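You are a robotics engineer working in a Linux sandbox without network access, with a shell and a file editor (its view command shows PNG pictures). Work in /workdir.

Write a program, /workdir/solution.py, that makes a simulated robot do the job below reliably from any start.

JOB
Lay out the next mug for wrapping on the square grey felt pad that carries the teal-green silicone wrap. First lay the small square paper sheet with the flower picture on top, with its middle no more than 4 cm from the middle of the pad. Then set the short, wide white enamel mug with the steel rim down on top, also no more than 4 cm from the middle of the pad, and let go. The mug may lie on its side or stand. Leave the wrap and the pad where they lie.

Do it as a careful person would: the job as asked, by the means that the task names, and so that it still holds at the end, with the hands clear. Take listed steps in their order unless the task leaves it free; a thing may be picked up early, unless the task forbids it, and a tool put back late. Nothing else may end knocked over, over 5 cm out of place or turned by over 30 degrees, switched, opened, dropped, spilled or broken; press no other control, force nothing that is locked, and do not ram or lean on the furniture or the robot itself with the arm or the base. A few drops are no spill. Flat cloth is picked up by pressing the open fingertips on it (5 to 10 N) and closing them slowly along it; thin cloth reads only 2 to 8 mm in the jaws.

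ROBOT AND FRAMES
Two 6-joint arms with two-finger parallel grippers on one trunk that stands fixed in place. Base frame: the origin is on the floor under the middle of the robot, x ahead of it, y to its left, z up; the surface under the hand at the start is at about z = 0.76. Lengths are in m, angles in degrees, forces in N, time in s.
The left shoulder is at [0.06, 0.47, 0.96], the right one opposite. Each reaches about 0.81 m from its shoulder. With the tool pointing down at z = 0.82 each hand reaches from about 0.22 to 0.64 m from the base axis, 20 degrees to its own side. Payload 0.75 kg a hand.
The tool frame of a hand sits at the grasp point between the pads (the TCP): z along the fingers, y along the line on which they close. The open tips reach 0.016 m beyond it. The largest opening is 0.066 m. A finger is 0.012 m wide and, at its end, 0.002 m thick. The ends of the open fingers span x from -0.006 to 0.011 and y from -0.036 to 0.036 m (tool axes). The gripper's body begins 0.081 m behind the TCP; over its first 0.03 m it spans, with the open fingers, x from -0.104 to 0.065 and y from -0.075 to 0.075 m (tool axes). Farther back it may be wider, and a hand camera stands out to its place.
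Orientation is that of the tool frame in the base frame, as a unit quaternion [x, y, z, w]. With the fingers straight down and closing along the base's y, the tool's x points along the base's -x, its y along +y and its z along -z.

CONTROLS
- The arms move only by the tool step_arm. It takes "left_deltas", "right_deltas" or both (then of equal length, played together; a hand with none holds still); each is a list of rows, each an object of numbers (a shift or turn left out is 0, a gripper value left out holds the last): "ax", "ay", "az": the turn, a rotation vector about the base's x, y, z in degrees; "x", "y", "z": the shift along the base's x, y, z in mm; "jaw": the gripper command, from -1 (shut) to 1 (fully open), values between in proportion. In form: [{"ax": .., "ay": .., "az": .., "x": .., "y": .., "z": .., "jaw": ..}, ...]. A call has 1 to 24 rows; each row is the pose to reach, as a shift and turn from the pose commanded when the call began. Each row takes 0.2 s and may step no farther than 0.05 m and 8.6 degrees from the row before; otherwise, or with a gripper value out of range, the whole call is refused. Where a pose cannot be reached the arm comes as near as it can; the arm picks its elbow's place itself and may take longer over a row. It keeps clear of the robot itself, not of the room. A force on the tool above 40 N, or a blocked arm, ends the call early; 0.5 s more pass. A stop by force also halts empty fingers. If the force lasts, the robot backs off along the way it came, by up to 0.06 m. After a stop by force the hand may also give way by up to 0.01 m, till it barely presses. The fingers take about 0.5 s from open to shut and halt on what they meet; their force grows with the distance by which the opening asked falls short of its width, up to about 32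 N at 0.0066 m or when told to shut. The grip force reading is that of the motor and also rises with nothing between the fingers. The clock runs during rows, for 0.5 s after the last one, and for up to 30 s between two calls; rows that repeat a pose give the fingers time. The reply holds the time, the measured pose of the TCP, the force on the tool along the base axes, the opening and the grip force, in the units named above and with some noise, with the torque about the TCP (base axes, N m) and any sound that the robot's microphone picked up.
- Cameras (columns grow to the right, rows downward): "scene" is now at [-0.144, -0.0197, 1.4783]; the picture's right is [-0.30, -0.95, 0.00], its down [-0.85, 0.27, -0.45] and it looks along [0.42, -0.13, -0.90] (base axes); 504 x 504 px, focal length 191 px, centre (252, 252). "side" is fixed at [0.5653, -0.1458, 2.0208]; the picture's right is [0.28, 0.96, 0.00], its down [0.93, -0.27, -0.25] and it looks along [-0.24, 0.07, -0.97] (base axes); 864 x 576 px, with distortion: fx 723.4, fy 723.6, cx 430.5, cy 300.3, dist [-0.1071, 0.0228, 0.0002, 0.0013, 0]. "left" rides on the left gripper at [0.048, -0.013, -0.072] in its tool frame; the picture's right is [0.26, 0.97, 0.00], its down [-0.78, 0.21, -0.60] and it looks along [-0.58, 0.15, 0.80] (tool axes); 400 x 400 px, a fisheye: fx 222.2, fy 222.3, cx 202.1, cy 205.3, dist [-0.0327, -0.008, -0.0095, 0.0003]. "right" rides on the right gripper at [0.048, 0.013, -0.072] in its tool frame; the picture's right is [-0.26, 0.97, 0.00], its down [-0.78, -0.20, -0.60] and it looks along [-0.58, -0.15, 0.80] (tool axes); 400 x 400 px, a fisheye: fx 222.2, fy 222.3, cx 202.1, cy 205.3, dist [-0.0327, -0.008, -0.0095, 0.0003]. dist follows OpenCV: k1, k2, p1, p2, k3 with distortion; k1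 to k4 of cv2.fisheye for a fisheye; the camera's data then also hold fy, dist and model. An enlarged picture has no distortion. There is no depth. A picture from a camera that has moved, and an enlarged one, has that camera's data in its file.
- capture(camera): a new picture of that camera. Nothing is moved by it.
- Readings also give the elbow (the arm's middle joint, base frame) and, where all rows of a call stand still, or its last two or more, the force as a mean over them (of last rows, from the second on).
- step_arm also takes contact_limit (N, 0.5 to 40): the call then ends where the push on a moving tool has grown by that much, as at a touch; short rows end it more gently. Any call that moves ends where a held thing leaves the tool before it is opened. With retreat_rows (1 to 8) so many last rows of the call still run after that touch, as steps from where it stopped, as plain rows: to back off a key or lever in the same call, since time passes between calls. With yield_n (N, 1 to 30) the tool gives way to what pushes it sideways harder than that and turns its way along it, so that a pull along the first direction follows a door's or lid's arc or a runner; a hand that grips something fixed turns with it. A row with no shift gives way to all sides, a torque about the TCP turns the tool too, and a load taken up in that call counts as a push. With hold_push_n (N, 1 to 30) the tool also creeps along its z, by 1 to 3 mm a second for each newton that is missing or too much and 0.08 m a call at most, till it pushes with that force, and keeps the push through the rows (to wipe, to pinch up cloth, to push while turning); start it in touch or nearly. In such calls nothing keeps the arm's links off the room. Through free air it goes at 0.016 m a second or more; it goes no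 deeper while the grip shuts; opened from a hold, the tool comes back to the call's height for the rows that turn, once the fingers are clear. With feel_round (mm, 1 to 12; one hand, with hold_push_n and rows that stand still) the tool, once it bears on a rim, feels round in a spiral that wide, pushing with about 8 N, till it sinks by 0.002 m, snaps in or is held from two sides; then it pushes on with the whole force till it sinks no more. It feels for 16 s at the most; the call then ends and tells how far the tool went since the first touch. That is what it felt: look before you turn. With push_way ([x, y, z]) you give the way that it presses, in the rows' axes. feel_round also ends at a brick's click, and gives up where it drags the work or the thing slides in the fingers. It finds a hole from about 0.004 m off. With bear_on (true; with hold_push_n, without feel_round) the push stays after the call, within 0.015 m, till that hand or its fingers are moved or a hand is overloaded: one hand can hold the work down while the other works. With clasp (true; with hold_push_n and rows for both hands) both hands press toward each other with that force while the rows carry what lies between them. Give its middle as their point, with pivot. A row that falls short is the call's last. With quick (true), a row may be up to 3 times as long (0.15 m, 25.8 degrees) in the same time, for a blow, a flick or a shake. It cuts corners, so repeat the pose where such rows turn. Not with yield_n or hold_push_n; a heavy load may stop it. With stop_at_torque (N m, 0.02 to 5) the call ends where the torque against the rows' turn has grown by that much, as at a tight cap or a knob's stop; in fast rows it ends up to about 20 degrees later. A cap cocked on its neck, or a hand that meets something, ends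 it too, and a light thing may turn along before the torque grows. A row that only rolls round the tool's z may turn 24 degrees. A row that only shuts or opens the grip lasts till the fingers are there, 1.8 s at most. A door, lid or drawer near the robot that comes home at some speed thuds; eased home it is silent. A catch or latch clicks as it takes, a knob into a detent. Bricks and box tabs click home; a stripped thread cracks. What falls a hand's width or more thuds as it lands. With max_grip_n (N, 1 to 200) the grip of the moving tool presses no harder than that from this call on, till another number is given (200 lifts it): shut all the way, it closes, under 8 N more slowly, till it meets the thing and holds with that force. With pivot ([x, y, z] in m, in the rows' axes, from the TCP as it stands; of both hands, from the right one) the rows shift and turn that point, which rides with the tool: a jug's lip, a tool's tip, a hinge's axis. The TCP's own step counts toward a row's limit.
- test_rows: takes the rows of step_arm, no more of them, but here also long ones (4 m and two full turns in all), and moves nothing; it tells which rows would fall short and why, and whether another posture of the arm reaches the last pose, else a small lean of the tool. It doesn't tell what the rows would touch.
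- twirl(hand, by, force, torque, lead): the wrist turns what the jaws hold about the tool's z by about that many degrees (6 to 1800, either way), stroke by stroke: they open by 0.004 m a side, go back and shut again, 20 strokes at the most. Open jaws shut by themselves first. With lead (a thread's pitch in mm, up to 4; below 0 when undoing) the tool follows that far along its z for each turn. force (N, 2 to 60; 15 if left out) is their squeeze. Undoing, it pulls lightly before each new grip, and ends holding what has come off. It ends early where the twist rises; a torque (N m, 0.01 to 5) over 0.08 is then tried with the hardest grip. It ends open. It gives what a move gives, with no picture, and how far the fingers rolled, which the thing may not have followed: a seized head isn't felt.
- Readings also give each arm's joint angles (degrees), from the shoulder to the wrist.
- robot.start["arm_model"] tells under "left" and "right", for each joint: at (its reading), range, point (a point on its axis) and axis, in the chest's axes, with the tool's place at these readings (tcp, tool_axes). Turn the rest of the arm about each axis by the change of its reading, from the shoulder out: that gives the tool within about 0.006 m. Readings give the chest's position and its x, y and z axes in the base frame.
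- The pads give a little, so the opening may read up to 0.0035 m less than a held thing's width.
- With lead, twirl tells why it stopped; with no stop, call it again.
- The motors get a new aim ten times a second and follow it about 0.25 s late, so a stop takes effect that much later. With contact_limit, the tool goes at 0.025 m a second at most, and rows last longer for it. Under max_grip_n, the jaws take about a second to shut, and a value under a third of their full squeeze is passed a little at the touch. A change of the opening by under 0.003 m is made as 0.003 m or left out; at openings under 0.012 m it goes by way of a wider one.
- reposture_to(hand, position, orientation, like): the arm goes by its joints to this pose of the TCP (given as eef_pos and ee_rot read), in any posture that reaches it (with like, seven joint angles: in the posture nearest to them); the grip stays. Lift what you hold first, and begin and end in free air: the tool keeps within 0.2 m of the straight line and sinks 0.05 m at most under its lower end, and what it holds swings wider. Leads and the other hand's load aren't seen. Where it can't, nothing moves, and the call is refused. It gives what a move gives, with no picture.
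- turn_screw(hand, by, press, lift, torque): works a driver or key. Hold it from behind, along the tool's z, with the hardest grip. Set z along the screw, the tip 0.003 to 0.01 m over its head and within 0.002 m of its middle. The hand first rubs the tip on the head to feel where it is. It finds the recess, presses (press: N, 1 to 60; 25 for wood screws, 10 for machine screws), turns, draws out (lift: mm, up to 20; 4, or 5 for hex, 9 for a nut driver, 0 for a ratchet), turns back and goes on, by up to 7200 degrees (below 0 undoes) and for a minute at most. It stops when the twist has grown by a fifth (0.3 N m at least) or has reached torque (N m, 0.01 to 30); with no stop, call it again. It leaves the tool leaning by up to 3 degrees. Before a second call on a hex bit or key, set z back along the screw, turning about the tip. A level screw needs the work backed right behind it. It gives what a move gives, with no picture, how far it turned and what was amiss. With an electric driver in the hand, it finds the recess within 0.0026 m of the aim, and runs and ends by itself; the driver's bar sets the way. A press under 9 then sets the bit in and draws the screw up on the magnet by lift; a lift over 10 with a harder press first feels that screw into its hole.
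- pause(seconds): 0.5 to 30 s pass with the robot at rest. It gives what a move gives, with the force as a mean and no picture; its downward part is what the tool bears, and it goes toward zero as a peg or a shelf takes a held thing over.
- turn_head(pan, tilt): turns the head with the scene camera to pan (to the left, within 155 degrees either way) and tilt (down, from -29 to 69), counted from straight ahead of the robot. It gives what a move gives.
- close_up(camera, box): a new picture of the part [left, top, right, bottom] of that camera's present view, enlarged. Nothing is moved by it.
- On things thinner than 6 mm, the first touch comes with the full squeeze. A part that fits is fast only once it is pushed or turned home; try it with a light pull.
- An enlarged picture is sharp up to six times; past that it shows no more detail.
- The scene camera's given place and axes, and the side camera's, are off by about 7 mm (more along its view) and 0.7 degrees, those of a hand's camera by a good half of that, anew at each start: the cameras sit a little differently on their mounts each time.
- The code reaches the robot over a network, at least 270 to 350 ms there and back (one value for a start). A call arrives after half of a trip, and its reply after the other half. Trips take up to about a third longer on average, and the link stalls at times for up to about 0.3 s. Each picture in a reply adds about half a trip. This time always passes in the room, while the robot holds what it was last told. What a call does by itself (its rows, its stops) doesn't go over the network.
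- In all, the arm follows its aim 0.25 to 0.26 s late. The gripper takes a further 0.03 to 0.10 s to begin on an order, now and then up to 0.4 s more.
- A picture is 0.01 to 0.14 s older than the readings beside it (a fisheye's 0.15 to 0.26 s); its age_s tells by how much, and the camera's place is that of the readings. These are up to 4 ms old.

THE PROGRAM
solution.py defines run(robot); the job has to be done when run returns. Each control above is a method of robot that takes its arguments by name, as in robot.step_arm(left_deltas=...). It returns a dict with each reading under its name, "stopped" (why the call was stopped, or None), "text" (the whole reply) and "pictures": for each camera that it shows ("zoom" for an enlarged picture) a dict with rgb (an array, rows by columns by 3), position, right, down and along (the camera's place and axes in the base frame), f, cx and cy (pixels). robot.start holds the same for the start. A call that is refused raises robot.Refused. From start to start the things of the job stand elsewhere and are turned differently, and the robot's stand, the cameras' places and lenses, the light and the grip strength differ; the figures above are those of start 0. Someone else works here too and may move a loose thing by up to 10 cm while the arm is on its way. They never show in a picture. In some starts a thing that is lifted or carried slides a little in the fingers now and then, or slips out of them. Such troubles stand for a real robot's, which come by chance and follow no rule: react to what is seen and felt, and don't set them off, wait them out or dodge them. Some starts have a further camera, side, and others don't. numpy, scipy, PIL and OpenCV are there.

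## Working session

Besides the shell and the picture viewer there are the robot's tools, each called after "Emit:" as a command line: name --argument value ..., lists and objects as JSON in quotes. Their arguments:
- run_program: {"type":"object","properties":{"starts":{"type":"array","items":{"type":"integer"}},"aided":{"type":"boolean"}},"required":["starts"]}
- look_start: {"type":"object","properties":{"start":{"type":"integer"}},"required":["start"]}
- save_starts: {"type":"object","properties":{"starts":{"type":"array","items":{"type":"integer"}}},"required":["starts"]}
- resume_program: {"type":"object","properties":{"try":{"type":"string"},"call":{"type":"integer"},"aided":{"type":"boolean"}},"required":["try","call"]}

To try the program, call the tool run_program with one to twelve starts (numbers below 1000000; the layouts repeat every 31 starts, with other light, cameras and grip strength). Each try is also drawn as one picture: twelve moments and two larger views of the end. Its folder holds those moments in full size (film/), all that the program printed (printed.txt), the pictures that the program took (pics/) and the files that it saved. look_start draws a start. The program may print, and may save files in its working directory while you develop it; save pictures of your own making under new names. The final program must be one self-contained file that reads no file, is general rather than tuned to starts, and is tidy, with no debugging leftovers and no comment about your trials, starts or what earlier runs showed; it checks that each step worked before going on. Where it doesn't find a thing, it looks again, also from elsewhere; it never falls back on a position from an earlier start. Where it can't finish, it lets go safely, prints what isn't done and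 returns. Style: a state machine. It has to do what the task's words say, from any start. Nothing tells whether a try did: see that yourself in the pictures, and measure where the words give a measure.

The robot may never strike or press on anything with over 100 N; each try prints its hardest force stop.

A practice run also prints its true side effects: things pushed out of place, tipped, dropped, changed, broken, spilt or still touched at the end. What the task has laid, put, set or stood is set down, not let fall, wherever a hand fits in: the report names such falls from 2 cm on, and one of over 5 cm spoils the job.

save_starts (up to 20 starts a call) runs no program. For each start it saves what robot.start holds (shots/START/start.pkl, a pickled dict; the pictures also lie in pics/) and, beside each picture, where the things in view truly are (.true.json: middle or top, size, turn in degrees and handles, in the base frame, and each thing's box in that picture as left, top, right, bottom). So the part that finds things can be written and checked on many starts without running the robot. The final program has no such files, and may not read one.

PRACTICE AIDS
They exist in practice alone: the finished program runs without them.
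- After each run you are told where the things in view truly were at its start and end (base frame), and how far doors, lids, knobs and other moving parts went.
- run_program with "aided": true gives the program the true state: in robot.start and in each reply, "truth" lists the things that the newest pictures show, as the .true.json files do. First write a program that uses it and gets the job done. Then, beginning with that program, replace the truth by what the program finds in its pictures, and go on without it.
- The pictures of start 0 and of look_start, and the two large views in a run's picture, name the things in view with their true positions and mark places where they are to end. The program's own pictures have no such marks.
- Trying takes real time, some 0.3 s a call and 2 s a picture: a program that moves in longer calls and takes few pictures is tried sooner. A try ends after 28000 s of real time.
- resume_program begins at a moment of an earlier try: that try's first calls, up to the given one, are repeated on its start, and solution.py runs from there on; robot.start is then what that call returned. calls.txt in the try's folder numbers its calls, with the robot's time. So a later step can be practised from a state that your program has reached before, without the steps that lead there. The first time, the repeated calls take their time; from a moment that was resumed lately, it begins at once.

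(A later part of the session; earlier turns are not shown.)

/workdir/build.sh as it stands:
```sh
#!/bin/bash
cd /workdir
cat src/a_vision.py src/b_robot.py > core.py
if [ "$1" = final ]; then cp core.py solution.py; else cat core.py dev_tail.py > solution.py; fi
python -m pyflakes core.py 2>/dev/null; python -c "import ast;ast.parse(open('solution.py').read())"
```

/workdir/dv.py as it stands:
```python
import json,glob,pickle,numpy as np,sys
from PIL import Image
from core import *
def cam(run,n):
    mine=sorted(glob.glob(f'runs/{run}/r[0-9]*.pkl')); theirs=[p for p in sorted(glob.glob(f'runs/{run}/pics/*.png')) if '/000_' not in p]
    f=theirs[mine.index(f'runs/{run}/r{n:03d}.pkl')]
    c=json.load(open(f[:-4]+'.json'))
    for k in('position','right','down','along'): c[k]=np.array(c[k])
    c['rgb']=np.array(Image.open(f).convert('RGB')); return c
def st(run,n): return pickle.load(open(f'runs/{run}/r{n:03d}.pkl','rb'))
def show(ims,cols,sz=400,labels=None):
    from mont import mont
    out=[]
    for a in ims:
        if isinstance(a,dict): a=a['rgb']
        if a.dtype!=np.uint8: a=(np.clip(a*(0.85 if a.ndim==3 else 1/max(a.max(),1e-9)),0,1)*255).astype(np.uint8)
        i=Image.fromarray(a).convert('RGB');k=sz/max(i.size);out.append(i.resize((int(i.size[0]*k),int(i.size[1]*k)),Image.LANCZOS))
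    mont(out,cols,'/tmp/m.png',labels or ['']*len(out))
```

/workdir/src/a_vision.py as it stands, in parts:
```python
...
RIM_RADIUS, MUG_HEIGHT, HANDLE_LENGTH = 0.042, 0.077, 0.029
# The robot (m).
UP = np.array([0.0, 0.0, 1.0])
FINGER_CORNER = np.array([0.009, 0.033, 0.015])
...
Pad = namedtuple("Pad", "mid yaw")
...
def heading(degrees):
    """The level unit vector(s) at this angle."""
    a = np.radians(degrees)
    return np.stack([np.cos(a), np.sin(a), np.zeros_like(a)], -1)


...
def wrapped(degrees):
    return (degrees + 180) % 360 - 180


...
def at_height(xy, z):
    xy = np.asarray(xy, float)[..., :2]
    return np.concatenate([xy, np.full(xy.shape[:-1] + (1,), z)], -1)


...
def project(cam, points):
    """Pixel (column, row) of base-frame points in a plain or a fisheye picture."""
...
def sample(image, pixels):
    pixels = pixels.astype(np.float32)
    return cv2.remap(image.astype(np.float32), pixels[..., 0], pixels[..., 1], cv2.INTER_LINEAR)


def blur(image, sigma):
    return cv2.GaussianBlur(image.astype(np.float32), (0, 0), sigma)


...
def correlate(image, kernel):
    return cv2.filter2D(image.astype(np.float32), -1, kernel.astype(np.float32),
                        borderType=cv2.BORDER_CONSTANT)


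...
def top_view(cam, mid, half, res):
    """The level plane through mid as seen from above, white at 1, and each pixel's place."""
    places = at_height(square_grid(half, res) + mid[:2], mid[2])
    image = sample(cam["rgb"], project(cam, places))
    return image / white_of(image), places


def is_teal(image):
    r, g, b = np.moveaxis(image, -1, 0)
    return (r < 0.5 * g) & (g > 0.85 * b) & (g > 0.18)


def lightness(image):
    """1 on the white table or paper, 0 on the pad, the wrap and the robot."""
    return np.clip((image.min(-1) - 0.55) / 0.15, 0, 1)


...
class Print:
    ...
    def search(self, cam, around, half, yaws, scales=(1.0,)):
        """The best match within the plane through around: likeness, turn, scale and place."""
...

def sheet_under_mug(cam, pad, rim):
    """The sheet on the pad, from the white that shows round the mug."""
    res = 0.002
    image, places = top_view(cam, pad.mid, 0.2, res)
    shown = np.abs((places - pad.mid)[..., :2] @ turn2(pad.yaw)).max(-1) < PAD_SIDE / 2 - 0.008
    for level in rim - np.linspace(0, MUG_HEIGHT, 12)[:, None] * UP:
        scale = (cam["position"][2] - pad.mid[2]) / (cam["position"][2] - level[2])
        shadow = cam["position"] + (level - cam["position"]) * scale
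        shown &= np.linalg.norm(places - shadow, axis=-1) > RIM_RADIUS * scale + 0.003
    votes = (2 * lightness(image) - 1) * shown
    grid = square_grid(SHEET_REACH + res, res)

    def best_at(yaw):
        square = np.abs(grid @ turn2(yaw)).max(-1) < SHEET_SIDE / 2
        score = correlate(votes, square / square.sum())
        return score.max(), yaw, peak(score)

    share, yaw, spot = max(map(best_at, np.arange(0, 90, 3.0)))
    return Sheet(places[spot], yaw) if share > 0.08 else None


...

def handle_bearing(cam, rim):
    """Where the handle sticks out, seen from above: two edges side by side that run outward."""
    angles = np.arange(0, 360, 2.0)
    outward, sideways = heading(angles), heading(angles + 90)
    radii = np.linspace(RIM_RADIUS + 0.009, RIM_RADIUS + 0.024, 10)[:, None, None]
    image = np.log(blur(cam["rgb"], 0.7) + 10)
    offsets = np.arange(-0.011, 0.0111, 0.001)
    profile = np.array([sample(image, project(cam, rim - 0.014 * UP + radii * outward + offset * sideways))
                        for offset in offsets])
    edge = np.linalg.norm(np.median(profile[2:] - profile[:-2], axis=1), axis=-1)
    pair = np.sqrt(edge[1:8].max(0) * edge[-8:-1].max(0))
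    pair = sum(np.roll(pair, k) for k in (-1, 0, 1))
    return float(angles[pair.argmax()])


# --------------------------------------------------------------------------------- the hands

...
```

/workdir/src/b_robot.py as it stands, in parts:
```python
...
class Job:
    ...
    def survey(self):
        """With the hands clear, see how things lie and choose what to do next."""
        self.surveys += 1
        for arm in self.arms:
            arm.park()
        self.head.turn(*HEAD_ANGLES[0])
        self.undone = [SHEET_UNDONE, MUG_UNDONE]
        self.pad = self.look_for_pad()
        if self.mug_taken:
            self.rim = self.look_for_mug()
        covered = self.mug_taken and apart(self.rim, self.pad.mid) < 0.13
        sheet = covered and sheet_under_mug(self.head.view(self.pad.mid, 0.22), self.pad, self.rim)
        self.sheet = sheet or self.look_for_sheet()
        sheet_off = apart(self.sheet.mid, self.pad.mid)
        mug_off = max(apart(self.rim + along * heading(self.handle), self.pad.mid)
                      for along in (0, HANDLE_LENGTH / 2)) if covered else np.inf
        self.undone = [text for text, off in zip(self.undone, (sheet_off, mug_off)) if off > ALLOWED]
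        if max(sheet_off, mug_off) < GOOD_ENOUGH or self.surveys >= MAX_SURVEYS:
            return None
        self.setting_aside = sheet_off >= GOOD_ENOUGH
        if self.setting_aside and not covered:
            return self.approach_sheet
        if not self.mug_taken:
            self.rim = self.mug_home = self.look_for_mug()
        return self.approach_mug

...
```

Emit:
run_program --starts '[3,4,5,6,8,9]' --aided true

```text
start 3: the program ran to its end; ended at 269 s after 219 calls; force stops 0; side effects: none; picture: runs/011_start3/film.png
truly, at the start (base frame, m): coaster transfer sheet middle [0.4, 0.21, 0.761], its own corners [[0.447, 0.262, 0.762], [0.453, 0.163, 0.761], [0.353, 0.157, 0.762], [0.348, 0.257, 0.762]], 100% lying open; pressing pad middle [0.378, -0.044, 0.766], turned -180.0 degrees; enamel mug middle [0.402, -0.345, 0.799], turned -99.0 degrees; teal silicone wrap middle [0.378, -0.044, 0.774], its own corners [[0.48, 0.018, 0.778], [0.272, 0.013, 0.778], [0.275, -0.106, 0.778], [0.483, -0.101, 0.778]], 100% lying open; teal silicone wrap hook bar middle [0.492, -0.041, 0.776], turned -178.0 degrees; butcher paper sheet middle [0.59, -0.216, 0.76], its own corners [[0.572, -0.067, 0.76], [0.47, -0.307, 0.761], [0.608, -0.365, 0.761], [0.71, -0.126, 0.76]], 100% lying open; teal silicone wrap hasp middle [0.268, -0.047, 0.786], turned to 124.0 degrees (shut 0.0, open -80.0); teal silicone wrap latch bar middle [0.267, -0.047, 0.776], turned -178.0 degrees; tumbler lid middle [0.592, 0.088, 0.768], turned -70.0 degrees; trivet middle [0.63, -0.47, 0.769], turned -85.0 degrees; button guard middle [0.77, 0.18, 0.956], slid to 0.0 (shut 0.0, open 0.022); basket release button middle [0.771, 0.181, 0.95], slid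 to -0.0 (shut 0.0, open 0.005); steel tumbler middle [0.739, 0.019, 0.802], turned -64.0 degrees; tumbler transfer paper middle [0.745, 0.016, 0.806], its own corners [[0.684, -0.033, 0.838], [0.7, -0.051, 0.806], [0.831, 0.022, 0.812], [0.813, 0.044, 0.839]], 30% lying open; air fryer timer dial middle [0.797, 0.242, 1.045], turned to 0.0 degrees (shut 0.0, open 300.0); air fryer drawer middle [0.803, 0.256, 0.864], slid to 0.0 (shut 0.0, open 0.235)
truly, at the end (base frame, m): coaster transfer sheet middle [0.38, -0.035, 0.775], its own corners [[0.44, 0.002, 0.776], [0.417, -0.095, 0.776], [0.32, -0.072, 0.775], [0.351, 0.014, 0.776]], 100% lying open; pressing pad middle [0.378, -0.044, 0.766], turned -180.0 degrees; enamel mug middle [0.38, -0.041, 0.813], turned -65.0 degrees; oven glove middle [0.342, 0.771, 0.774], turned -86.0 degrees; coaster blank middle [0.58, -0.62, 0.762], turned -84.0 degrees; narrow heat tape roll middle [0.645, 0.602, 0.824], turned 43.0 degrees; tape drum middle [0.647, 0.6, 0.825], turned to -0.0 degrees (shut 0.0, open 360.0); trivet middle [0.63, -0.47, 0.769], turned -85.0 degrees; tape dispenser middle [0.634, 0.588, 0.801], turned 43.0 degrees; transfer sheet box middle [0.704, 0.491, 0.783], turned 43.0 degrees
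truly, parts that move: teal silicone wrap hasp turns from 0 (shut) to -80 (open) degrees: 124 at the start, 124 to 124.1 on the way, 124.1 at the end; button guard slides from 0 (shut) to 22 (open) mm: 0 at the start, 0 to 0 on the way, 0 at the end; basket release button slides from 0 (shut) to 5 (open) mm: -0 at the start, -0 to -0 on the way, -0 at the end; air fryer timer dial turns from 0 (shut) to 300 (open) degrees: 0 at the start, 0 to 0 on the way, 0 at the end; air fryer drawer slides from 0 (shut) to 235 (open) mm: 0 at the start, 0 to 0 on the way, 0 at the end; tape drum turns from 0 (shut) to 360 (open) degrees: -0 at the start, -0 to -0 on the way, -0 at the end; air fryer temperature dial turns from 0 (shut) to 240 (open) degrees: 0 at the start, 0 to 0 on the way, 0 at the end
survey: the sheet is not to be seen face up
survey: the sheet is not to be seen face up
survey: the sheet is not to be seen face up
survey: the sheet is not to be seen face up
survey: the sheet is not to be seen face up
survey: the sheet is not to be seen face up
survey: the sheet is not to be seen face up
Not done: the sheet is not seen within 4 cm of the pad's middle; the mug is not seen standing within 4 cm of the pad's middle

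start 4: the program ran to its end; ended at 136 s after 98 calls; force stops 0; side effects: none; picture: runs/011_start4/film.png
truly, at the start (base frame, m): coaster transfer sheet middle [0.4, 0.21, 0.761], its own corners [[0.447, 0.262, 0.762], [0.453, 0.163, 0.761], [0.353, 0.157, 0.762], [0.348, 0.257, 0.762]], 100% lying open; pressing pad middle [0.349, -0.022, 0.766], turned 171.0 degrees; enamel mug middle [0.335, -0.235, 0.799], turned -18.0 degrees; teal silicone wrap middle [0.349, -0.022, 0.774], its own corners [[0.46, 0.023, 0.778], [0.254, 0.051, 0.778], [0.238, -0.067, 0.778], [0.444, -0.095, 0.778]], 100% lying open; teal silicone wrap hasp middle [0.24, -0.007, 0.786], turned to 124.1 degrees (shut 0.0, open -80.0); teal silicone wrap latch bar middle [0.239, -0.007, 0.776], turned 172.0 degrees; teal silicone wrap hook bar middle [0.462, -0.038, 0.776], turned 172.0 degrees; tumbler lid middle [0.592, 0.088, 0.768], turned -70.0 degrees; butcher paper sheet middle [0.59, -0.216, 0.76], its own corners [[0.572, -0.067, 0.76], [0.47, -0.307, 0.761], [0.608, -0.365, 0.761], [0.71, -0.126, 0.76]], 100% lying open; steel tumbler middle [0.739, 0.019, 0.802], turned -64.0 degrees; button guard middle [0.77, 0.18, 0.956], slid to 0.0 (shut 0.0, open 0.022); basket release button middle [0.771, 0.181, 0.95], slid to -0.0 (shut 0.0, open 0.005)
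truly, at the end (base frame, m): coaster transfer sheet middle [0.347, -0.022, 0.775], its own corners [[0.41, 0.01, 0.776], [0.379, -0.085, 0.776], [0.284, -0.054, 0.775], [0.321, 0.029, 0.775]], 100% lying open; pressing pad middle [0.349, -0.022, 0.766], turned 171.0 degrees; enamel mug middle [0.351, -0.022, 0.813], turned -3.0 degrees; oven glove middle [0.342, 0.771, 0.774], turned -86.0 degrees; coaster blank middle [0.58, -0.62, 0.762], turned -84.0 degrees; narrow heat tape roll middle [0.645, 0.602, 0.824], turned 43.0 degrees; tape drum middle [0.647, 0.6, 0.825], turned to -0.0 degrees (shut 0.0, open 360.0); trivet middle [0.63, -0.47, 0.769], turned -85.0 degrees; tape dispenser middle [0.634, 0.588, 0.801], turned 43.0 degrees; transfer sheet box middle [0.704, 0.491, 0.783], turned 43.0 degrees
truly, parts that move: teal silicone wrap hasp turns from 0 (shut) to -80 (open) degrees: 124.1 at the start, 124.1 to 124.1 on the way, 124.1 at the end; button guard slides from 0 (shut) to 22 (open) mm: 0 at the start, 0 to 0 on the way, 0 at the end; basket release button slides from 0 (shut) to 5 (open) mm: -0 at the start, -0 to -0 on the way, -0 at the end; tape drum turns from 0 (shut) to 360 (open) degrees: -0 at the start, -0 to -0 on the way, -0 at the end; air fryer drawer slides from 0 (shut) to 235 (open) mm: 0 at the start, 0 to 0 on the way, 0 at the end; air fryer timer dial turns from 0 (shut) to 300 (open) degrees: 0 at the start, 0 to 0 on the way, 0 at the end; air fryer temperature dial turns from 0 (shut) to 240 (open) degrees: 0 at the start, 0 to 0 on the way, 0 at the end
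grip_mug: the mug has moved
survey: the sheet is not to be seen face up
Done.

start 5: the program ran to its end; ended at 145 s after 96 calls; force stops 0; side effects: none; picture: runs/011_start5/film.png
truly, at the start (base frame, m): coaster transfer sheet middle [0.4, 0.21, 0.761], its own corners [[0.447, 0.262, 0.762], [0.453, 0.163, 0.761], [0.353, 0.157, 0.762], [0.348, 0.257, 0.762]], 100% lying open; pressing pad middle [0.346, 0.005, 0.766], turned -93.0 degrees; enamel mug middle [0.281, -0.234, 0.799], turned -149.0 degrees; teal silicone wrap hook bar middle [0.35, 0.119, 0.776], turned -92.0 degrees; teal silicone wrap hasp middle [0.343, -0.105, 0.786], turned to 124.0 degrees (shut 0.0, open -80.0); teal silicone wrap latch bar middle [0.343, -0.106, 0.776], turned -92.0 degrees; teal silicone wrap middle [0.346, 0.005, 0.774], its own corners [[0.29, 0.111, 0.778], [0.283, -0.097, 0.778], [0.402, -0.101, 0.778], [0.409, 0.107, 0.778]], 100% lying open; tumbler lid middle [0.592, 0.088, 0.768], turned -70.0 degrees; butcher paper sheet middle [0.59, -0.216, 0.76], its own corners [[0.572, -0.067, 0.76], [0.47, -0.307, 0.761], [0.608, -0.365, 0.761], [0.71, -0.126, 0.76]], 100% lying open; button guard middle [0.77, 0.18, 0.956], slid to 0.0 (shut 0.0, open 0.022); basket release button middle [0.771, 0.181, 0.95], slid to -0.0 (shut 0.0, open 0.005); steel tumbler middle [0.739, 0.019, 0.802], turned -64.0 degrees; air fryer timer dial middle [0.797, 0.242, 1.045], turned to 0.0 degrees (shut 0.0, open 300.0); tumbler transfer paper middle [0.745, 0.016, 0.806], its own corners [[0.684, -0.033, 0.838], [0.7, -0.051, 0.806], [0.831, 0.022, 0.812], [0.813, 0.044, 0.839]], 30% lying open; air fryer drawer middle [0.803, 0.256, 0.864], slid to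 0.0 (shut 0.0, open 0.235)
truly, at the end (base frame, m): coaster transfer sheet middle [0.354, 0.012, 0.775], its own corners [[0.407, 0.059, 0.776], [0.401, -0.041, 0.775], [0.301, -0.034, 0.777], [0.319, 0.055, 0.777]], 100% lying open; pressing pad middle [0.346, 0.005, 0.766], turned -93.0 degrees; enamel mug middle [0.35, 0.013, 0.813], turned 156.0 degrees; oven glove middle [0.342, 0.771, 0.774], turned -86.0 degrees; coaster blank middle [0.58, -0.62, 0.762], turned -84.0 degrees; narrow heat tape roll middle [0.645, 0.602, 0.824], turned 43.0 degrees; tape drum middle [0.647, 0.6, 0.825], turned to -0.0 degrees (shut 0.0, open 360.0); tape dispenser middle [0.634, 0.588, 0.801], turned 43.0 degrees; trivet middle [0.63, -0.47, 0.769], turned -85.0 degrees
truly, parts that move: teal silicone wrap hasp turns from 0 (shut) to -80 (open) degrees: 124 at the start, 124 to 124.1 on the way, 124.1 at the end; button guard slides from 0 (shut) to 22 (open) mm: 0 at the start, 0 to 0 on the way, 0 at the end; basket release button slides from 0 (shut) to 5 (open) mm: -0 at the start, -0 to -0 on the way, -0 at the end; air fryer timer dial turns from 0 (shut) to 300 (open) degrees: 0 at the start, 0 to 0 on the way, 0 at the end; air fryer drawer slides from 0 (shut) to 235 (open) mm: 0 at the start, 0 to 0 on the way, 0 at the end; tape drum turns from 0 (shut) to 360 (open) degrees: -0 at the start, -0 to -0 on the way, -0 at the end
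grip_mug: the mug has moved
carry_mug: the right arm was stopped: stopped in row 6 (right hand): the held thing left the tool; the commanded pose is now the measured one
Done.

start 6: the program ran to its end; ended at 102 s after 65 calls; force stops 0; side effects: none; picture: runs/011_start6/film.png
truly, at the start (base frame, m): coaster transfer sheet middle [0.45, 0.26, 0.761], its own corners [[0.497, 0.312, 0.762], [0.503, 0.213, 0.761], [0.403, 0.207, 0.762], [0.397, 0.307, 0.762]], 100% lying open; pressing pad middle [0.394, 0.032, 0.766], turned -159.0 degrees; enamel mug middle [0.394, -0.197, 0.799], turned -12.0 degrees; teal silicone wrap middle [0.394, 0.032, 0.774], its own corners [[0.467, 0.127, 0.778], [0.275, 0.047, 0.778], [0.321, -0.063, 0.778], [0.513, 0.017, 0.778]], 100% lying open; teal silicone wrap hook bar middle [0.5, 0.076, 0.776], turned -157.0 degrees; teal silicone wrap hasp middle [0.292, -0.01, 0.786], turned to 124.1 degrees (shut 0.0, open -80.0); teal silicone wrap latch bar middle [0.291, -0.011, 0.776], turned -157.0 degrees; butcher paper sheet middle [0.64, -0.166, 0.76], its own corners [[0.622, -0.017, 0.76], [0.52, -0.256, 0.761], [0.659, -0.315, 0.761], [0.76, -0.076, 0.76]], 100% lying open; tumbler lid middle [0.642, 0.138, 0.768], turned -70.0 degrees; steel tumbler middle [0.789, 0.069, 0.802], turned -64.0 degrees; button guard middle [0.82, 0.23, 0.956], slid to 0.0 (shut 0.0, open 0.022); basket release button middle [0.821, 0.231, 0.95], slid to -0.0 (shut 0.0, open 0.005); trivet middle [0.68, -0.42, 0.769], turned -85.0 degrees
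truly, at the end (base frame, m): coaster transfer sheet middle [0.396, 0.034, 0.775], its own corners [[0.452, 0.076, 0.776], [0.437, -0.023, 0.776], [0.338, -0.008, 0.775], [0.363, 0.079, 0.776]], 100% lying open; pressing pad middle [0.394, 0.032, 0.766], turned -159.0 degrees; enamel mug middle [0.394, 0.037, 0.813], turned -4.0 degrees; coaster blank middle [0.63, -0.57, 0.762], turned -84.0 degrees; oven glove middle [0.392, 0.821, 0.774], turned -86.0 degrees; trivet middle [0.68, -0.42, 0.769], turned -85.0 degrees; narrow heat tape roll middle [0.695, 0.653, 0.824], turned 43.0 degrees; tape drum middle [0.697, 0.65, 0.825], turned to -0.0 degrees (shut 0.0, open 360.0)
truly, parts that move: teal silicone wrap hasp turns from 0 (shut) to -80 (open) degrees: 124.1 at the start, 124.1 to 124.2 on the way, 124.2 at the end; button guard slides from 0 (shut) to 22 (open) mm: 0 at the start, 0 to 0 on the way, 0 at the end; basket release button slides from 0 (shut) to 5 (open) mm: -0 at the start, -0 to -0 on the way, -0 at the end; tape drum turns from 0 (shut) to 360 (open) degrees: -0 at the start, -0 to -0 on the way, -0 at the end; air fryer drawer slides from 0 (shut) to 235 (open) mm: 0 at the start, 0 to 0 on the way, 0 at the end
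Done.

start 8: the program ran to its end; ended at 282 s after 211 calls; force stops 0; side effects: none; picture: runs/011_start8/film.png
truly, at the start (base frame, m): coaster transfer sheet middle [0.4, 0.16, 0.761], its own corners [[0.447, 0.212, 0.762], [0.453, 0.113, 0.761], [0.353, 0.107, 0.762], [0.347, 0.207, 0.762]], 100% lying open; pressing pad middle [0.348, -0.081, 0.766], turned 170.0 degrees; enamel mug middle [0.273, -0.361, 0.799], turned 98.0 degrees; teal silicone wrap hasp middle [0.24, -0.063, 0.786], turned to 124.1 degrees (shut 0.0, open -80.0); teal silicone wrap latch bar middle [0.238, -0.063, 0.776], turned 171.0 degrees; teal silicone wrap middle [0.348, -0.081, 0.774], its own corners [[0.46, -0.039, 0.778], [0.255, -0.005, 0.778], [0.236, -0.123, 0.778], [0.441, -0.157, 0.778]], 100% lying open; butcher paper sheet middle [0.59, -0.266, 0.76], its own corners [[0.572, -0.117, 0.76], [0.47, -0.356, 0.761], [0.609, -0.415, 0.761], [0.71, -0.176, 0.76]], 100% lying open; teal silicone wrap hook bar middle [0.461, -0.1, 0.776], turned 171.0 degrees; trivet middle [0.63, -0.52, 0.769], turned -85.0 degrees; tumbler lid middle [0.592, 0.038, 0.768], turned -70.0 degrees
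truly, at the end (base frame, m): coaster transfer sheet middle [0.347, -0.074, 0.775], its own corners [[0.41, -0.043, 0.778], [0.377, -0.137, 0.775], [0.282, -0.104, 0.775], [0.327, -0.027, 0.781]], 100% lying open; pressing pad middle [0.348, -0.081, 0.766], turned 170.0 degrees; enamel mug middle [0.344, -0.074, 0.813], turned 95.0 degrees; oven glove middle [0.342, 0.721, 0.774], turned -86.0 degrees; narrow heat tape roll middle [0.645, 0.553, 0.824], turned 43.0 degrees; tape drum middle [0.647, 0.55, 0.825], turned to -0.0 degrees (shut 0.0, open 360.0); tape dispenser middle [0.634, 0.538, 0.801], turned 43.0 degrees; trivet middle [0.63, -0.52, 0.769], turned -85.0 degrees; coaster blank middle [0.58, -0.67, 0.762], turned -84.0 degrees; butcher paper sheet middle [0.59, -0.266, 0.76], its own corners [[0.572, -0.117, 0.76], [0.47, -0.356, 0.761], [0.609, -0.415, 0.761], [0.71, -0.176, 0.76]], 100% lying open; transfer sheet box middle [0.703, 0.441, 0.783], turned 43.0 degrees
truly, parts that move: teal silicone wrap hasp turns from 0 (shut) to -80 (open) degrees: 124.1 at the start, 124.1 to 124.1 on the way, 124.1 at the end; tape drum turns from 0 (shut) to 360 (open) degrees: -0 at the start, -0 to -0 on the way, -0 at the end; basket release button slides from 0 (shut) to 5 (open) mm: -0 at the start, -0 to -0 on the way, -0 at the end; button guard slides from 0 (shut) to 22 (open) mm: 0 at the start, 0 to 0 on the way, 0 at the end; air fryer timer dial turns from 0 (shut) to 300 (open) degrees: 0 at the start, 0 to 0 on the way, 0 at the end; air fryer drawer slides from 0 (shut) to 235 (open) mm: 0 at the start, 0 to 0 on the way, 0 at the end; air fryer temperature dial turns from 0 (shut) to 240 (open) degrees: 0 at the start, 0 to 0 on the way,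 0 at the end
pinch_sheet: the left arm was stopped: stopped in row 6 (left hand): the held thing left the tool; the commanded pose is now the measured one
survey: the sheet is not to be seen face up
survey: the sheet is not to be seen face up
survey: the sheet is not to be seen face up
survey: the sheet is not to be seen face up
survey: the sheet is not to be seen face up
survey: the sheet is not to be seen face up
Not done: the sheet is not seen within 4 cm of the pad's middle; the mug is not seen standing within 4 cm of the pad's middle

start 9: the program ran to its end; ended at 110 s after 72 calls; force stops 0; side effects: none; picture: runs/011_start9/film.png
truly, at the start (base frame, m): coaster transfer sheet middle [0.4, 0.21, 0.761], its own corners [[0.447, 0.262, 0.762], [0.453, 0.163, 0.761], [0.353, 0.157, 0.762], [0.347, 0.257, 0.762]], 100% lying open; pressing pad middle [0.387, 0.013, 0.766], turned 1.0 degrees; enamel mug middle [0.268, -0.225, 0.799], turned -39.0 degrees; teal silicone wrap middle [0.387, 0.013, 0.774], its own corners [[0.285, -0.05, 0.778], [0.493, -0.043, 0.778], [0.489, 0.076, 0.778], [0.281, 0.069, 0.778]], 100% lying open; teal silicone wrap hasp middle [0.497, 0.017, 0.786], turned to 124.0 degrees (shut 0.0, open -80.0); teal silicone wrap hook bar middle [0.273, 0.009, 0.776], turned 2.0 degrees; teal silicone wrap latch bar middle [0.498, 0.017, 0.776], turned 2.0 degrees; butcher paper sheet middle [0.59, -0.216, 0.76], its own corners [[0.572, -0.067, 0.76], [0.47, -0.306, 0.761], [0.609, -0.365, 0.761], [0.71, -0.126, 0.76]], 100% lying open; tumbler lid middle [0.592, 0.088, 0.768], turned -70.0 degrees; basket release button middle [0.771, 0.181, 0.95], slid to -0.0 (shut 0.0, open 0.005); steel tumbler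 middle [0.739, 0.019, 0.802], turned -64.0 degrees; air fryer timer dial middle [0.797, 0.242, 1.045], turned to 0.0 degrees (shut 0.0, open 300.0); tumbler transfer paper middle [0.745, 0.017, 0.806], its own corners [[0.684, -0.033, 0.838], [0.7, -0.051, 0.806], [0.831, 0.022, 0.812], [0.813, 0.044, 0.839]], 30% lying open; trivet middle [0.63, -0.47, 0.769], turned -85.0 degrees
truly, at the end (base frame, m): coaster transfer sheet middle [0.372, 0.0, 0.775], its own corners [[0.432, 0.038, 0.775], [0.41, -0.059, 0.776], [0.312, -0.037, 0.776], [0.34, 0.053, 0.774]], 100% lying open; pressing pad middle [0.386, 0.014, 0.766], turned 1.0 degrees; enamel mug middle [0.385, 0.005, 0.813], turned -41.0 degrees; oven glove middle [0.342, 0.771, 0.774], turned -86.0 degrees; coaster blank middle [0.58, -0.62, 0.762], turned -84.0 degrees; narrow heat tape roll middle [0.645, 0.603, 0.824], turned 43.0 degrees; tape drum middle [0.647, 0.6, 0.825], turned to -0.0 degrees (shut 0.0, open 360.0); trivet middle [0.63, -0.47, 0.769], turned -85.0 degrees; tape dispenser middle [0.634, 0.588, 0.801], turned 43.0 degrees
truly, parts that move: teal silicone wrap hasp turns from 0 (shut) to -80 (open) degrees: 124 at the start, 124 to 124.1 on the way, 124.1 at the end; basket release button slides from 0 (shut) to 5 (open) mm: -0 at the start, -0 to -0 on the way, -0 at the end; air fryer timer dial turns from 0 (shut) to 300 (open) degrees: 0 at the start, 0 to 0 on the way, 0 at the end; tape drum turns from 0 (shut) to 360 (open) degrees: -0 at the start, -0 to -0 on the way, -0 at the end; air fryer drawer slides from 0 (shut) to 235 (open) mm: 0 at the start, 0 to 0 on the way, 0 at the end
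grip_mug: the mug has moved
Done.
```

```bash
cd /workdir; for s in 4 5 9; do echo == $s; grep -E 'sight_mug|rim_from_hand|fingers_offset|look_at_mug|capture right|!!|check_hold|handle_b' runs/011_start$s/log.txt | sed 's/S \[.*\] [01].[0-9]* M/M/; s/ P \[.*//; s/(cam, [^)]*)//' | cut -c1-150 | head -24; done
```

```text
== 4
* fingers_offset -> [0.0001, -0.0028, -0.0023] 0.0s 
* look_at_mug -> [0.3238, -0.2302, 0.837] 1.1s 
  37 t60.7 capture right M [0.335, -0.235, 0.799] -18.0 0
* fingers_offset -> None 0.0s 
* rim_from_hand -> [0.3214, -0.2309, 0.8395] 0.1s 
* sight_mug ->  1.1s tip [0.3554, -0.2342, 0.8948] err [0.0024, 0.0006, -0.0025] [0.0, 0.0, 0.0]
* handle_bearing -> 338.0000 0.0s 
  39 t63.2 capture right M [0.333, -0.319, 0.799] -17.0 0
* fingers_offset -> [0.0061, 0.0033, -0.0023] 0.0s 
* rim_from_hand -> [0.3152, -0.3111, 0.8477] 0.1s 
!! sight_mug the mug has moved
!! grip_mug the mug has moved
* look_at_mug -> None 1.2s 
* look_at_mug -> [0.3205, -0.3147, 0.837] 1.0s 
  48 t73.1 capture right M [0.333, -0.319, 0.799] -17.0 0
* rim_from_hand -> [0.317, -0.3166, 0.84] 0.1s 
* sight_mug ->  1.2s tip [0.3485, -0.3142, 0.8962] err [-0.0026, 0.0052, -0.0007] [0.0, 0.0, 0.0]
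* handle_bearing -> 340.0000 0.0s 
  50 t75.7 capture right M [0.333, -0.319, 0.799] -17.0 0
* rim_from_hand -> [0.3204, -0.3164, 0.8395] 0.1s 
* sight_mug ->  1.1s tip [0.3018, -0.3437, 0.875] err [-0.003, 0.008, -0.0003] [0.0, 0.0, 0.0]
  53 t78.3 capture right M [0.333, -0.319, 0.799] -17.0 0
* rim_from_hand -> [0.3193, -0.3141, 0.8385] 0.1s 
* sight_mug ->  1.2s tip [0.298, -0.3507, 0.8493] err [-0.002, 0.0056, 0.0008] [0.0, 0.0, 0.0]
== 5
* fingers_offset -> [-0.003, -0.0021, 0.0051] 0.0s 
* look_at_mug -> [0.2822, -0.2219, 0.837] 1.0s 
  37 t63.0 capture right M [0.281, -0.234, 0.799] -149.0 0
* fingers_offset -> None 0.0s 
* rim_from_hand -> [0.2843, -0.219, 0.8421] 0.1s 
* sight_mug ->  1.3s tip [0.3137, -0.2301, 0.8935] err [-0.0021, -0.0029, -0.0051] [0.0, 0.0, 0.0]
* handle_bearing -> 212.0000 0.0s 
  39 t64.9 capture right M [0.363, -0.225, 0.8] -148.0 0
* fingers_offset -> [0.0049, 0.0012, -0.0023] 0.0s 
* rim_from_hand -> [0.3395, -0.2131, 0.8449] 0.1s 
!! sight_mug the mug has moved
!! grip_mug the mug has moved
* look_at_mug -> [0.3742, -0.2122, 0.837] 1.7s 
  46 t74.8 capture right M [0.373, -0.224, 0.799] -148.0 0
* rim_from_hand -> [0.3775, -0.21, 0.8411] 0.1s 
* sight_mug ->  1.3s tip [0.4014, -0.2192, 0.8978] err [-0.0081, -0.0009, -0.0019] [0.0, 0.0, 0.0]
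* handle_bearing -> 214.0000 0.0s 
  48 t76.7 capture right M [0.373, -0.224, 0.799] -148.0 0
* rim_from_hand -> [0.3765, -0.2116, 0.844] 0.1s 
* sight_mug ->  1.1s tip [0.3791, -0.2481, 0.8636] err [-0.0071, 0.0003, -0.0046] [0.0, 0.0, 0.0]
  50 t78.3 capture right M [0.373, -0.224, 0.799] -148.0 0
* rim_from_hand -> [0.3766, -0.2125, 0.8439] 0.1s 
* sight_mug ->  1.1s tip [0.3774, -0.2521, 0.8498] err [-0.0073, 0.0011, -0.0047] [0.0, 0.0, 0.0]
  57 t88.1 capture right M [0.376, -0.225, 0.839] -150.0 4
== 9
* fingers_offset -> [-0.0029, -0.0016, -0.0004] 0.0s 
* look_at_mug -> [0.2709, -0.2034, 0.837] 1.1s 
  36 t58.7 capture right M [0.268, -0.225, 0.799] -39.0 0
* fingers_offset -> [-0.0026, -0.0015, 0.0099] 0.0s 
* rim_from_hand -> [0.2638, -0.2176, 0.8284] 0.1s 
* sight_mug ->  1.1s tip [0.3112, -0.1944, 0.8953] err [0.0097, 0.0126, -0.0013] [0.0, 0.0, 0.0]
* handle_bearing -> 158.0000 0.0s 
  38 t61.3 capture right M [0.349, -0.251, 0.799] -39.0 0
* rim_from_hand -> [0.3348, -0.2342, 0.8386] 0.1s 
!! sight_mug the mug has moved
!! grip_mug the mug has moved
* look_at_mug -> [0.3536, -0.2302, 0.837] 1.2s 
  45 t70.9 capture right M [0.349, -0.251, 0.799] -39.0 0
* rim_from_hand -> [0.3452, -0.2466, 0.8269] 0.1s 
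* sight_mug ->  1.0s tip [0.3968, -0.2234, 0.8975] err [0.0109, 0.0149, 0.0002] [0.0, 0.0, 0.0]
* handle_bearing -> 322.0000 0.0s 
  47 t73.4 capture right M [0.349, -0.251, 0.799] -39.0 0
* rim_from_hand -> [0.3394, -0.2437, 0.8295] 0.1s 
* sight_mug ->  0.9s tip [0.3385, -0.2652, 0.8674] err [0.0154, 0.0106, -0.0023] [0.0, 0.0, 0.0]
  50 t76.0 capture right M [0.349, -0.251, 0.799] -39.0 0
* rim_from_hand -> [0.338, -0.2422, 0.8304] 0.1s 
* sight_mug ->  0.9s tip [0.3309, -0.265, 0.8497] err [0.0169, 0.0094, -0.0033] [0.0, 0.0, 0.0]
  56 t84.6 capture right M [0.347, -0.254, 0.842] -40.0 1
* rim_from_hand -> [0.3352, -0.2441, 0.8733] 0.1s 
```

```bash
cd /workdir; grep -B6 -A14 '!! pinch' runs/011_start8/log.txt | sed 's/ M \[.*//' | cut -c1-200; echo; grep -B5 -A12 '!! carry' runs/011_start5/log.txt | sed 's/S \[.*\] [01].[0-9]* M/M/; s/ P \[.*//' | cut -c1-220
```

```text
* sight_sheet -> None 1.9s tip [0.3439, 0.2026, 0.7689] err [-0.0085, -0.0012, 0.0018] [0.2, -0.2, 0.5] corner 0.0223 lat 0.0033 roll 1.5
  16 t21.4 left n3 {'x': 1.9, 'y': 2.7, 'z': -5.9, 'ax': -0.1, 'az': -0.3}  -> [0.3575, 0.2091, 0.7764] F [-9.3, 5.9, 6.5] op 0.0302 0.0  
  17 t23.9 left n8 {} {'hold_push_n': 5} -> [0.3579, 0.2089, 0.7763] F [-8.4, 5.9, 10.8] op 0.031 2.9  
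  18 t23.9 capture left S [0.401, 0.16, 0.761] [1, 0, 1, -1] 1.0
* sight_sheet -> None 2.3s tip [0.3458, 0.2042, 0.7629] err [-0.0095, -0.001, 0.0016] [-0.0, -0.2, 0.9] corner 0.0233 lat 0.0009 roll 1.7
  19 t27.9 left n7 {'jaw': -1.0} {'hold_push_n': 5} -> [0.3617, 0.2066, 0.7766] F [-2.0, 2.5, 0.9] op 0.0047 0.1 stopped in row 6 (left hand): the held thing left the tool; the commanded pose is now t
!! pinch_sheet the left arm was stopped: stopped in row 6 (left hand): the held thing left the tool; the commanded pose is now the measured one
  20 t30.6 left n9 {'z': 176.8}  -> [0.3617, 0.2049, 0.9408] F [0.7, 0.2, -8.5] op 0.0047 0.1  
* recover -> survey 8.3s 
  21 t31.7 left n1 {'z': 14.2}  -> [0.3622, 0.2046, 0.9552] F [-0.4, -0.5, -9.3] op 0.0047 0.1  
  22 t34.5 left n10 {'x': -37.7, 'y': 315.4, 'z': 59.8, 'ax': 0.9, 'ay': 0.1, 'az': -48.2, 'jaw': 1.0}  -> [0.3266, 0.5169, 1.0229] F [2.5, 0.0, -8.7] op 0.0655 0.0  
  23 t34.5 close_up scene S [0.4, 0.176, 0.764] [12, 0, 10, 4] 1.0
* find_pad -> ([0.344, -0.074, 0.776], 171.0000) 0.4s 
  24 t34.5 close_up scene S [0.4, 0.176, 0.764] [12, 0, 10, 4] 1.0
* find -> ([0.3937, 0.1793, 0.761], 18.0000) 0.1s 
* survey -> approach_sheet 10.6s 
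  25 t38.9 left n9 {'x': 11.5, 'y': -259.4, 'z': -176.9, 'ax': 3.9, 'az': 62.5, 'jaw': 1.0}  -> [0.3347, 0.2645, 0.8542] F [-8.9, 7.8, 2.4] op 0.0655 0.0  
  26 t38.9 capture left S [0.4, 0.176, 0.764] [12, 0, 10, 4] 1.0
* sight_sheet -> None 1.6s tip [0.3263, 0.2637, 0.8367] err [-0.0065, 0.0029, -0.0024] [-1.6, -0.9, 0.3] corner 0.0051 lat -0.0446 roll 0.1
  27 t38.9 close_up scene S [0.4, 0.176, 0.764] [12, 0, 10, 4] 1.0
* find -> ([0.3937, 0.1793, 0.761], 18.0000) 0.1s 

* check_hold -> None 1.4s [-0.0011, 0.0403, -0.0226]
* lift_mug -> carry_mug 7.7s 
  58 t88.1 close_up scene M [0.376, -0.225, 0.839] -150.0 4
* find_pad -> ([0.338, 0.012, 0.776], 87.0000) 0.5s 
  59 t92.3 right n6 {'x': 46.4, 'y': 97.6, 'z': 3.3, 'az': -35.0}  -> [0.4377, -0.1612, 0.8901] F [4.7, 5.1, 1.9] op 0.0 25.9 stopped in row 6 (right hand): the held thing left the tool; the commanded pose is now the mea
!! carry_mug the right arm was stopped: stopped in row 6 (right hand): the held thing left the tool; the commanded pose is now the measured one
  60 t93.9 right n4 {'z': 69.8}  -> [0.437, -0.1624, 0.9434] F [-0.5, 0.1, -9.4] op 0.0 25.4  
* recover -> survey 4.1s 
  61 t95.0 right n1 {'z': 11.7}  -> [0.4374, -0.1619, 0.9553] F [-1.9, 0.8, -9.4] op 0.0 25.8  
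  62 t98.1 right n11 {'x': -112.9, 'y': -358.1, 'z': 59.7, 'ax': 1.5, 'ay': 1.3, 'az': 27.3, 'jaw': 1.0}  -> [0.3295, -0.5161, 1.0329] F [14.9, -2.5, 3.2] op 0.0659 0.1  
  63 t98.1 close_up scene M [0.411, -0.204, 0.799] 159.0 0
* find_pad -> ([0.338, 0.012, 0.776], 87.0000) 0.5s 
  64 t98.1 close_up scene M [0.411, -0.204, 0.799] 159.0 0
* look_at_mug -> None 1.3s 
  65 t98.1 close_up scene M [0.411, -0.204, 0.799] 159.0 0
  66 t98.1 close_up scene M [0.411, -0.204, 0.799] 159.0 0
* look_at_mug -> [0.4136, -0.2039, 0.837] 1.1s 
  67 t98.1 close_up scene M [0.411, -0.204, 0.799] 159.0 0
```

```bash
cd /workdir; for s in 3 4 5 6 8 9; do grep -B1 'sheet_under_mug' runs/011_start$s/log.txt | cut -c1-90 | head -4; done; python - <<'E'
from dv import *
import re
ims=[];lab=[]
for s in (3,8,9):
    R=f'011_start{s}';L=open(f'runs/{R}/log.txt').read().split('\n')
    i=[k for k,l in enumerate(L) if 'sheet_under_mug' in l][0];n=int(L[i-1].split()[0])
    c=cam(R,n);T=st(R,n)[1];im,_=top_view(c,at_height(T['pressing pad']['centre'],0.776),0.2,0.001)
    ims+=[im,lightness(im)];lab+=[R,'']
ims+=[cam('011_start9',36),cam('011_start9',45)];lab+=['9/36','9/45']
show(ims,4,380,lab)
E
```

```text
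  68 t102.8 close_up scene S [0.38, -0.035, 0.775] [15, 15, 14, 15] 1.0 M [0.38, -0.041, 0
* sheet_under_mug -> None 0.1s 
--
  90 t126.4 close_up scene S [0.38, -0.035, 0.775] [15, 15, 14, 15] 1.0 M [0.38, -0.041, 0
  76 t110.6 close_up scene S [0.347, -0.022, 0.775] [15, 15, 14, 14] 1.0 M [0.351, -0.022,
* sheet_under_mug -> None 0.1s 
--
  98 t134.5 close_up scene S [0.347, -0.022, 0.775] [15, 15, 14, 14] 1.0 M [0.351, -0.022,
  96 t143.0 close_up scene S [0.354, 0.012, 0.775] [15, 14, 16, 16] 1.0 M [0.35, 0.013, 0.
* sheet_under_mug -> ([0.344, 0.018, 0.776], 87.0000) 0.1s 
  65 t100.1 close_up scene S [0.396, 0.034, 0.775] [15, 15, 14, 15] 1.0 M [0.394, 0.037, 0
* sheet_under_mug -> ([0.392, 0.046, 0.776], 81.0000) 0.1s 
  78 t125.3 close_up scene S [0.347, -0.074, 0.775] [17, 14, 14, 20] 1.0 M [0.344, -0.074,
* sheet_under_mug -> None 0.1s 
--
  101 t151.4 close_up scene S [0.347, -0.074, 0.775] [17, 14, 14, 20] 1.0 M [0.344, -0.074
  72 t107.7 close_up scene S [0.372, 0.0, 0.775] [14, 15, 15, 13] 1.0 M [0.385, 0.005, 0.8
* sheet_under_mug -> ([0.386, 0.016, 0.776], 78.0000) 0.1s 
```

View /tmp/m.png

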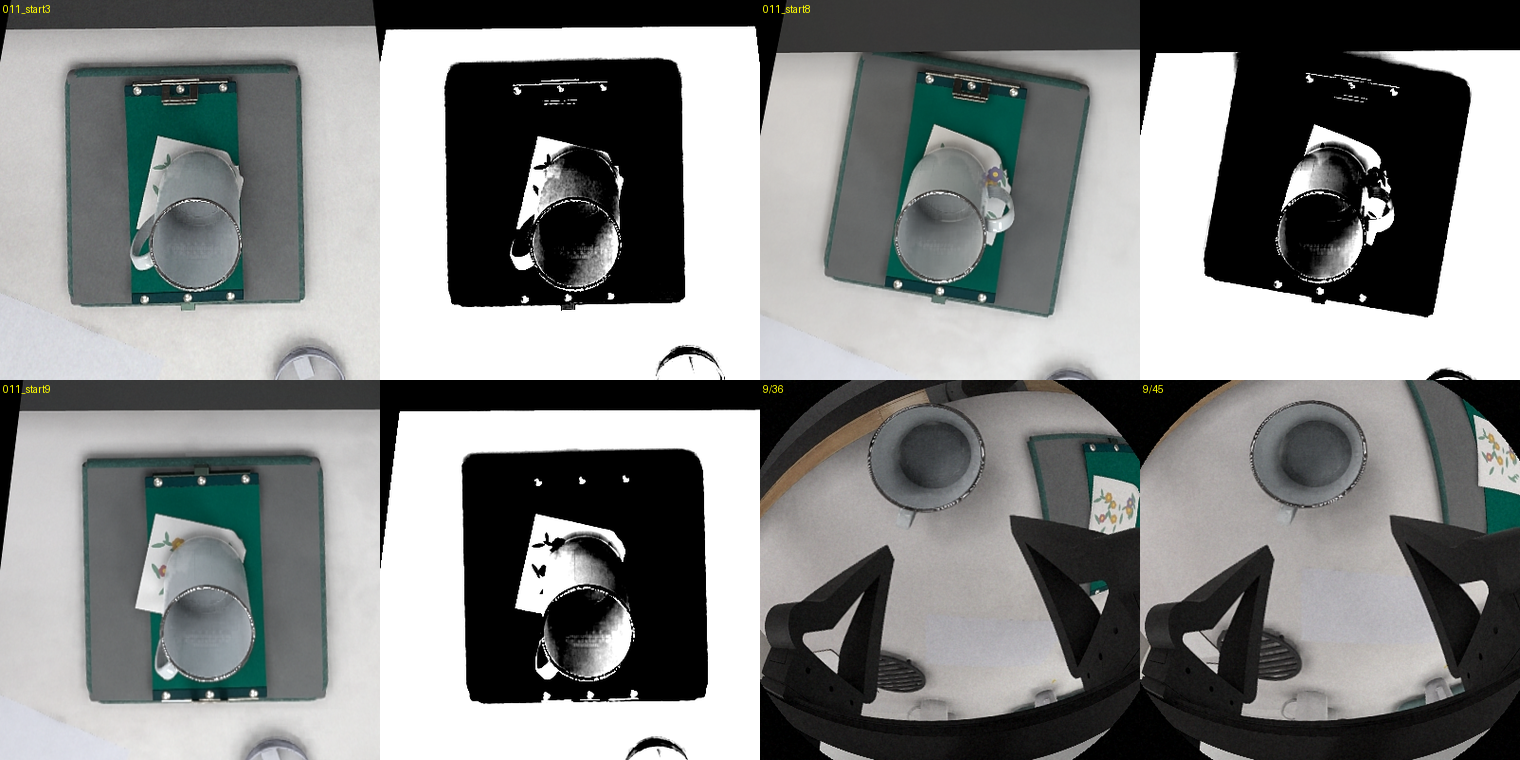

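```bash
cd /workdir; python - <<'E'
p='src/a_vision.py';s=open(p).read()
a=s.index('def handle_bearing');b=s.index('# --------------------------------------------------------------------------------- the hands')
s=s[:a]+'''def handle_scores(cam, rim):
    """For each of BEARINGS, how plainly two edges run outward side by side, as the handle's do."""
    outward, sideways = heading(BEARINGS), heading(BEARINGS + 90)
    radii = RIM_RADIUS + np.arange(0.006, 0.0231, 0.001)[:, None, None]
    image = np.log(blur(cam["rgb"], 0.7) + 10)
    strips = np.array([sample(image, project(cam, rim - 0.012 * UP + radii * outward + offset * sideways))
                       for offset in np.arange(-0.011, 0.0111, 0.001)])
    across, along = np.gradient(strips, axis=(0, 1))
    strength = np.sqrt((across ** 2 + along ** 2).sum(-1, keepdims=True)) + 0.015
    edge = np.linalg.norm((across / strength).mean(1), axis=-1) - np.linalg.norm((along / strength).mean(1), axis=-1)
    pair = np.minimum(edge[2:9].max(0), edge[-9:-2].max(0))
    return sum(np.roll(pair, k) for k in (-1, 0, 1)) / 3


def handle_bearing(cam, rim):
    return float(BEARINGS[handle_scores(cam, rim).argmax()])


'''+s[b:]
s=s.replace('UP = np.array','BEARINGS = np.arange(0, 360, 2.0)\nUP = np.array')
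s=s.replace('''    votes = (2 * lightness(image) - 1) * shown
''','''    bare = is_teal(image) | (image.max(-1) < 0.55)
    votes = (lightness(image) - bare) * shown
''')
s=s.replace('''def sheet_under_mug(cam, pad, rim):
    """The sheet on the pad, from the white that shows round the mug."""''','''def sheet_under_mug(cam, pad, rim, last_seen):
    """The sheet on the pad, from the white that shows round the mug."""''')
s=s.replace('''        score = correlate(votes, square / square.sum())
''','''        score = correlate(votes, square / square.sum()) - 0.5 * np.linalg.norm(places - last_seen, axis=-1)
''')
s=s.replace("if share > 0.08 else None","if share > 0.02 else None")
open(p,'w').write(s)
p='src/b_robot.py';s=open(p).read()
s=s.replace("self.pad, self.rim)\n","self.pad, self.rim, self.sheet.mid)\n")
open(p,'w').write(s)
E
./build.sh
cat > th.py <<'E'
from dv import *
import re,core
def entries(pat,key):
    for f in sorted(glob.glob(f'runs/{pat}/log.txt')):
        L=open(f).read().split('\n');R=f.split('/')[1]
        for i,l in enumerate(L):
            if l.startswith('* '+key):
                j=i
                while not re.match(r'\s+\d+ t\S+ (capture|close_up)',L[j]): j-=1
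                yield R,int(L[j].split()[0]),L,i
def vec(l): return np.array(eval(re.search(r'\[[^\]]*\]',l).group(0)))
if __name__=='__main__':
  for R,n,L,i in entries(sys.argv[1],'handle_'):
    c=cam(R,n)
    if c.get('model')!='fisheye' or 'Exc' in L[i]: continue
    j=i
    while not L[j].startswith('* rim_from_hand'): j-=1
    rim=vec(L[j]);y=st(R,n)[1].get('enamel mug',{}).get('yaw')
    s=handle_scores(c,rim);b=BEARINGS[s.argmax()];y=b if y is None else y;near=np.abs(wrapped(BEARINGS-y))<25
    print(R,n,'err',round(wrapped(b-y)),'true %.2f false %.2f'%(s[near].max(),s[~near].max()))
E
python th.py '01[1-9]*'; python - <<'E'
from th import *
for R,n,L,i in entries('011*','sheet_under_mug'):
    if n>102: continue
    j=i
    while not L[j].startswith('* look_at_mug -> ['): j-=1
    rim=vec(L[j])
    while not L[j].startswith('* find_pad'): j-=1
    pad=Pad(vec(L[j]),float(L[j].split('], ')[1].split(')')[0]))
    T=st(R,n)[1];t=np.array(T['coaster transfer sheet']['centre'])-T['pressing pad']['centre']
    for off in ([0,0,0],[0.02,0.02,0]):
        s=sheet_under_mug(cam(R,n),pad,rim,pad.mid+off);print(R,n,s and np.round((s.mid-pad.mid-t)[:2]*1000),end=' | ')
    print()
E
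```

```text
011_start3 37 err -11 true 0.05 false -0.00
011_start4 37 err 130 true 0.16 false 0.24
011_start4 48 err -145 true -0.03 false 0.18
011_start5 37 err 1 true 0.48 false 0.45
011_start5 46 err 0 true 0.28 false 0.10
011_start5 69 err 1 true 0.60 false 0.17
011_start6 37 err 136 true 0.08 false 0.16
011_start8 52 err -2 true 0.43 false 0.36
011_start9 36 err -71 true 0.14 false 0.52
011_start9 45 err -69 true 0.10 false 0.12
011_start3 68 [ 0. -1.] | 011_start3 68 [ 0. -1.] | 
011_start3 90 [ 0. -1.] | 011_start3 90 [ 0. -1.] | 
011_start4 76 [ 0. -2.] | 011_start4 76 [ 0. -2.] | 
011_start4 98 [0. 0.] | 011_start4 98 [0. 0.] | 
011_start5 96 [-2. -1.] | 011_start5 96 [-2. -1.] | 
011_start6 65 [ 0. -2.] | 011_start6 65 [ 0. -2.] | 
011_start8 78 [ 1. -1.] | 011_start8 78 [11. -3.] | 
011_start8 101 [ 1. -1.] | 011_start8 101 [11. -3.] | 
011_start9 72 [8. 0.] | 011_start9 72 [8. 0.] | 
```

```bash
cd /workdir; python - <<'E'
from th import *
ims=[];lab=[]
for R,n,L,i in entries('011*','handle_'):
    c=cam(R,n);j=i
    while not L[j].startswith('* rim_from_hand'): j-=1
    rim=vec(L[j]);y=st(R,n)[1]['enamel mug']['yaw']
    im,_=top_view(c,rim-0.012*UP,0.085,0.0005)
    ims.append(np.clip((im-0.55)/0.55,0,1.17));lab.append(f'{R[4:]} {n} {y}')
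show(ims,5,310,lab)
E
```

```text
(no output)
```

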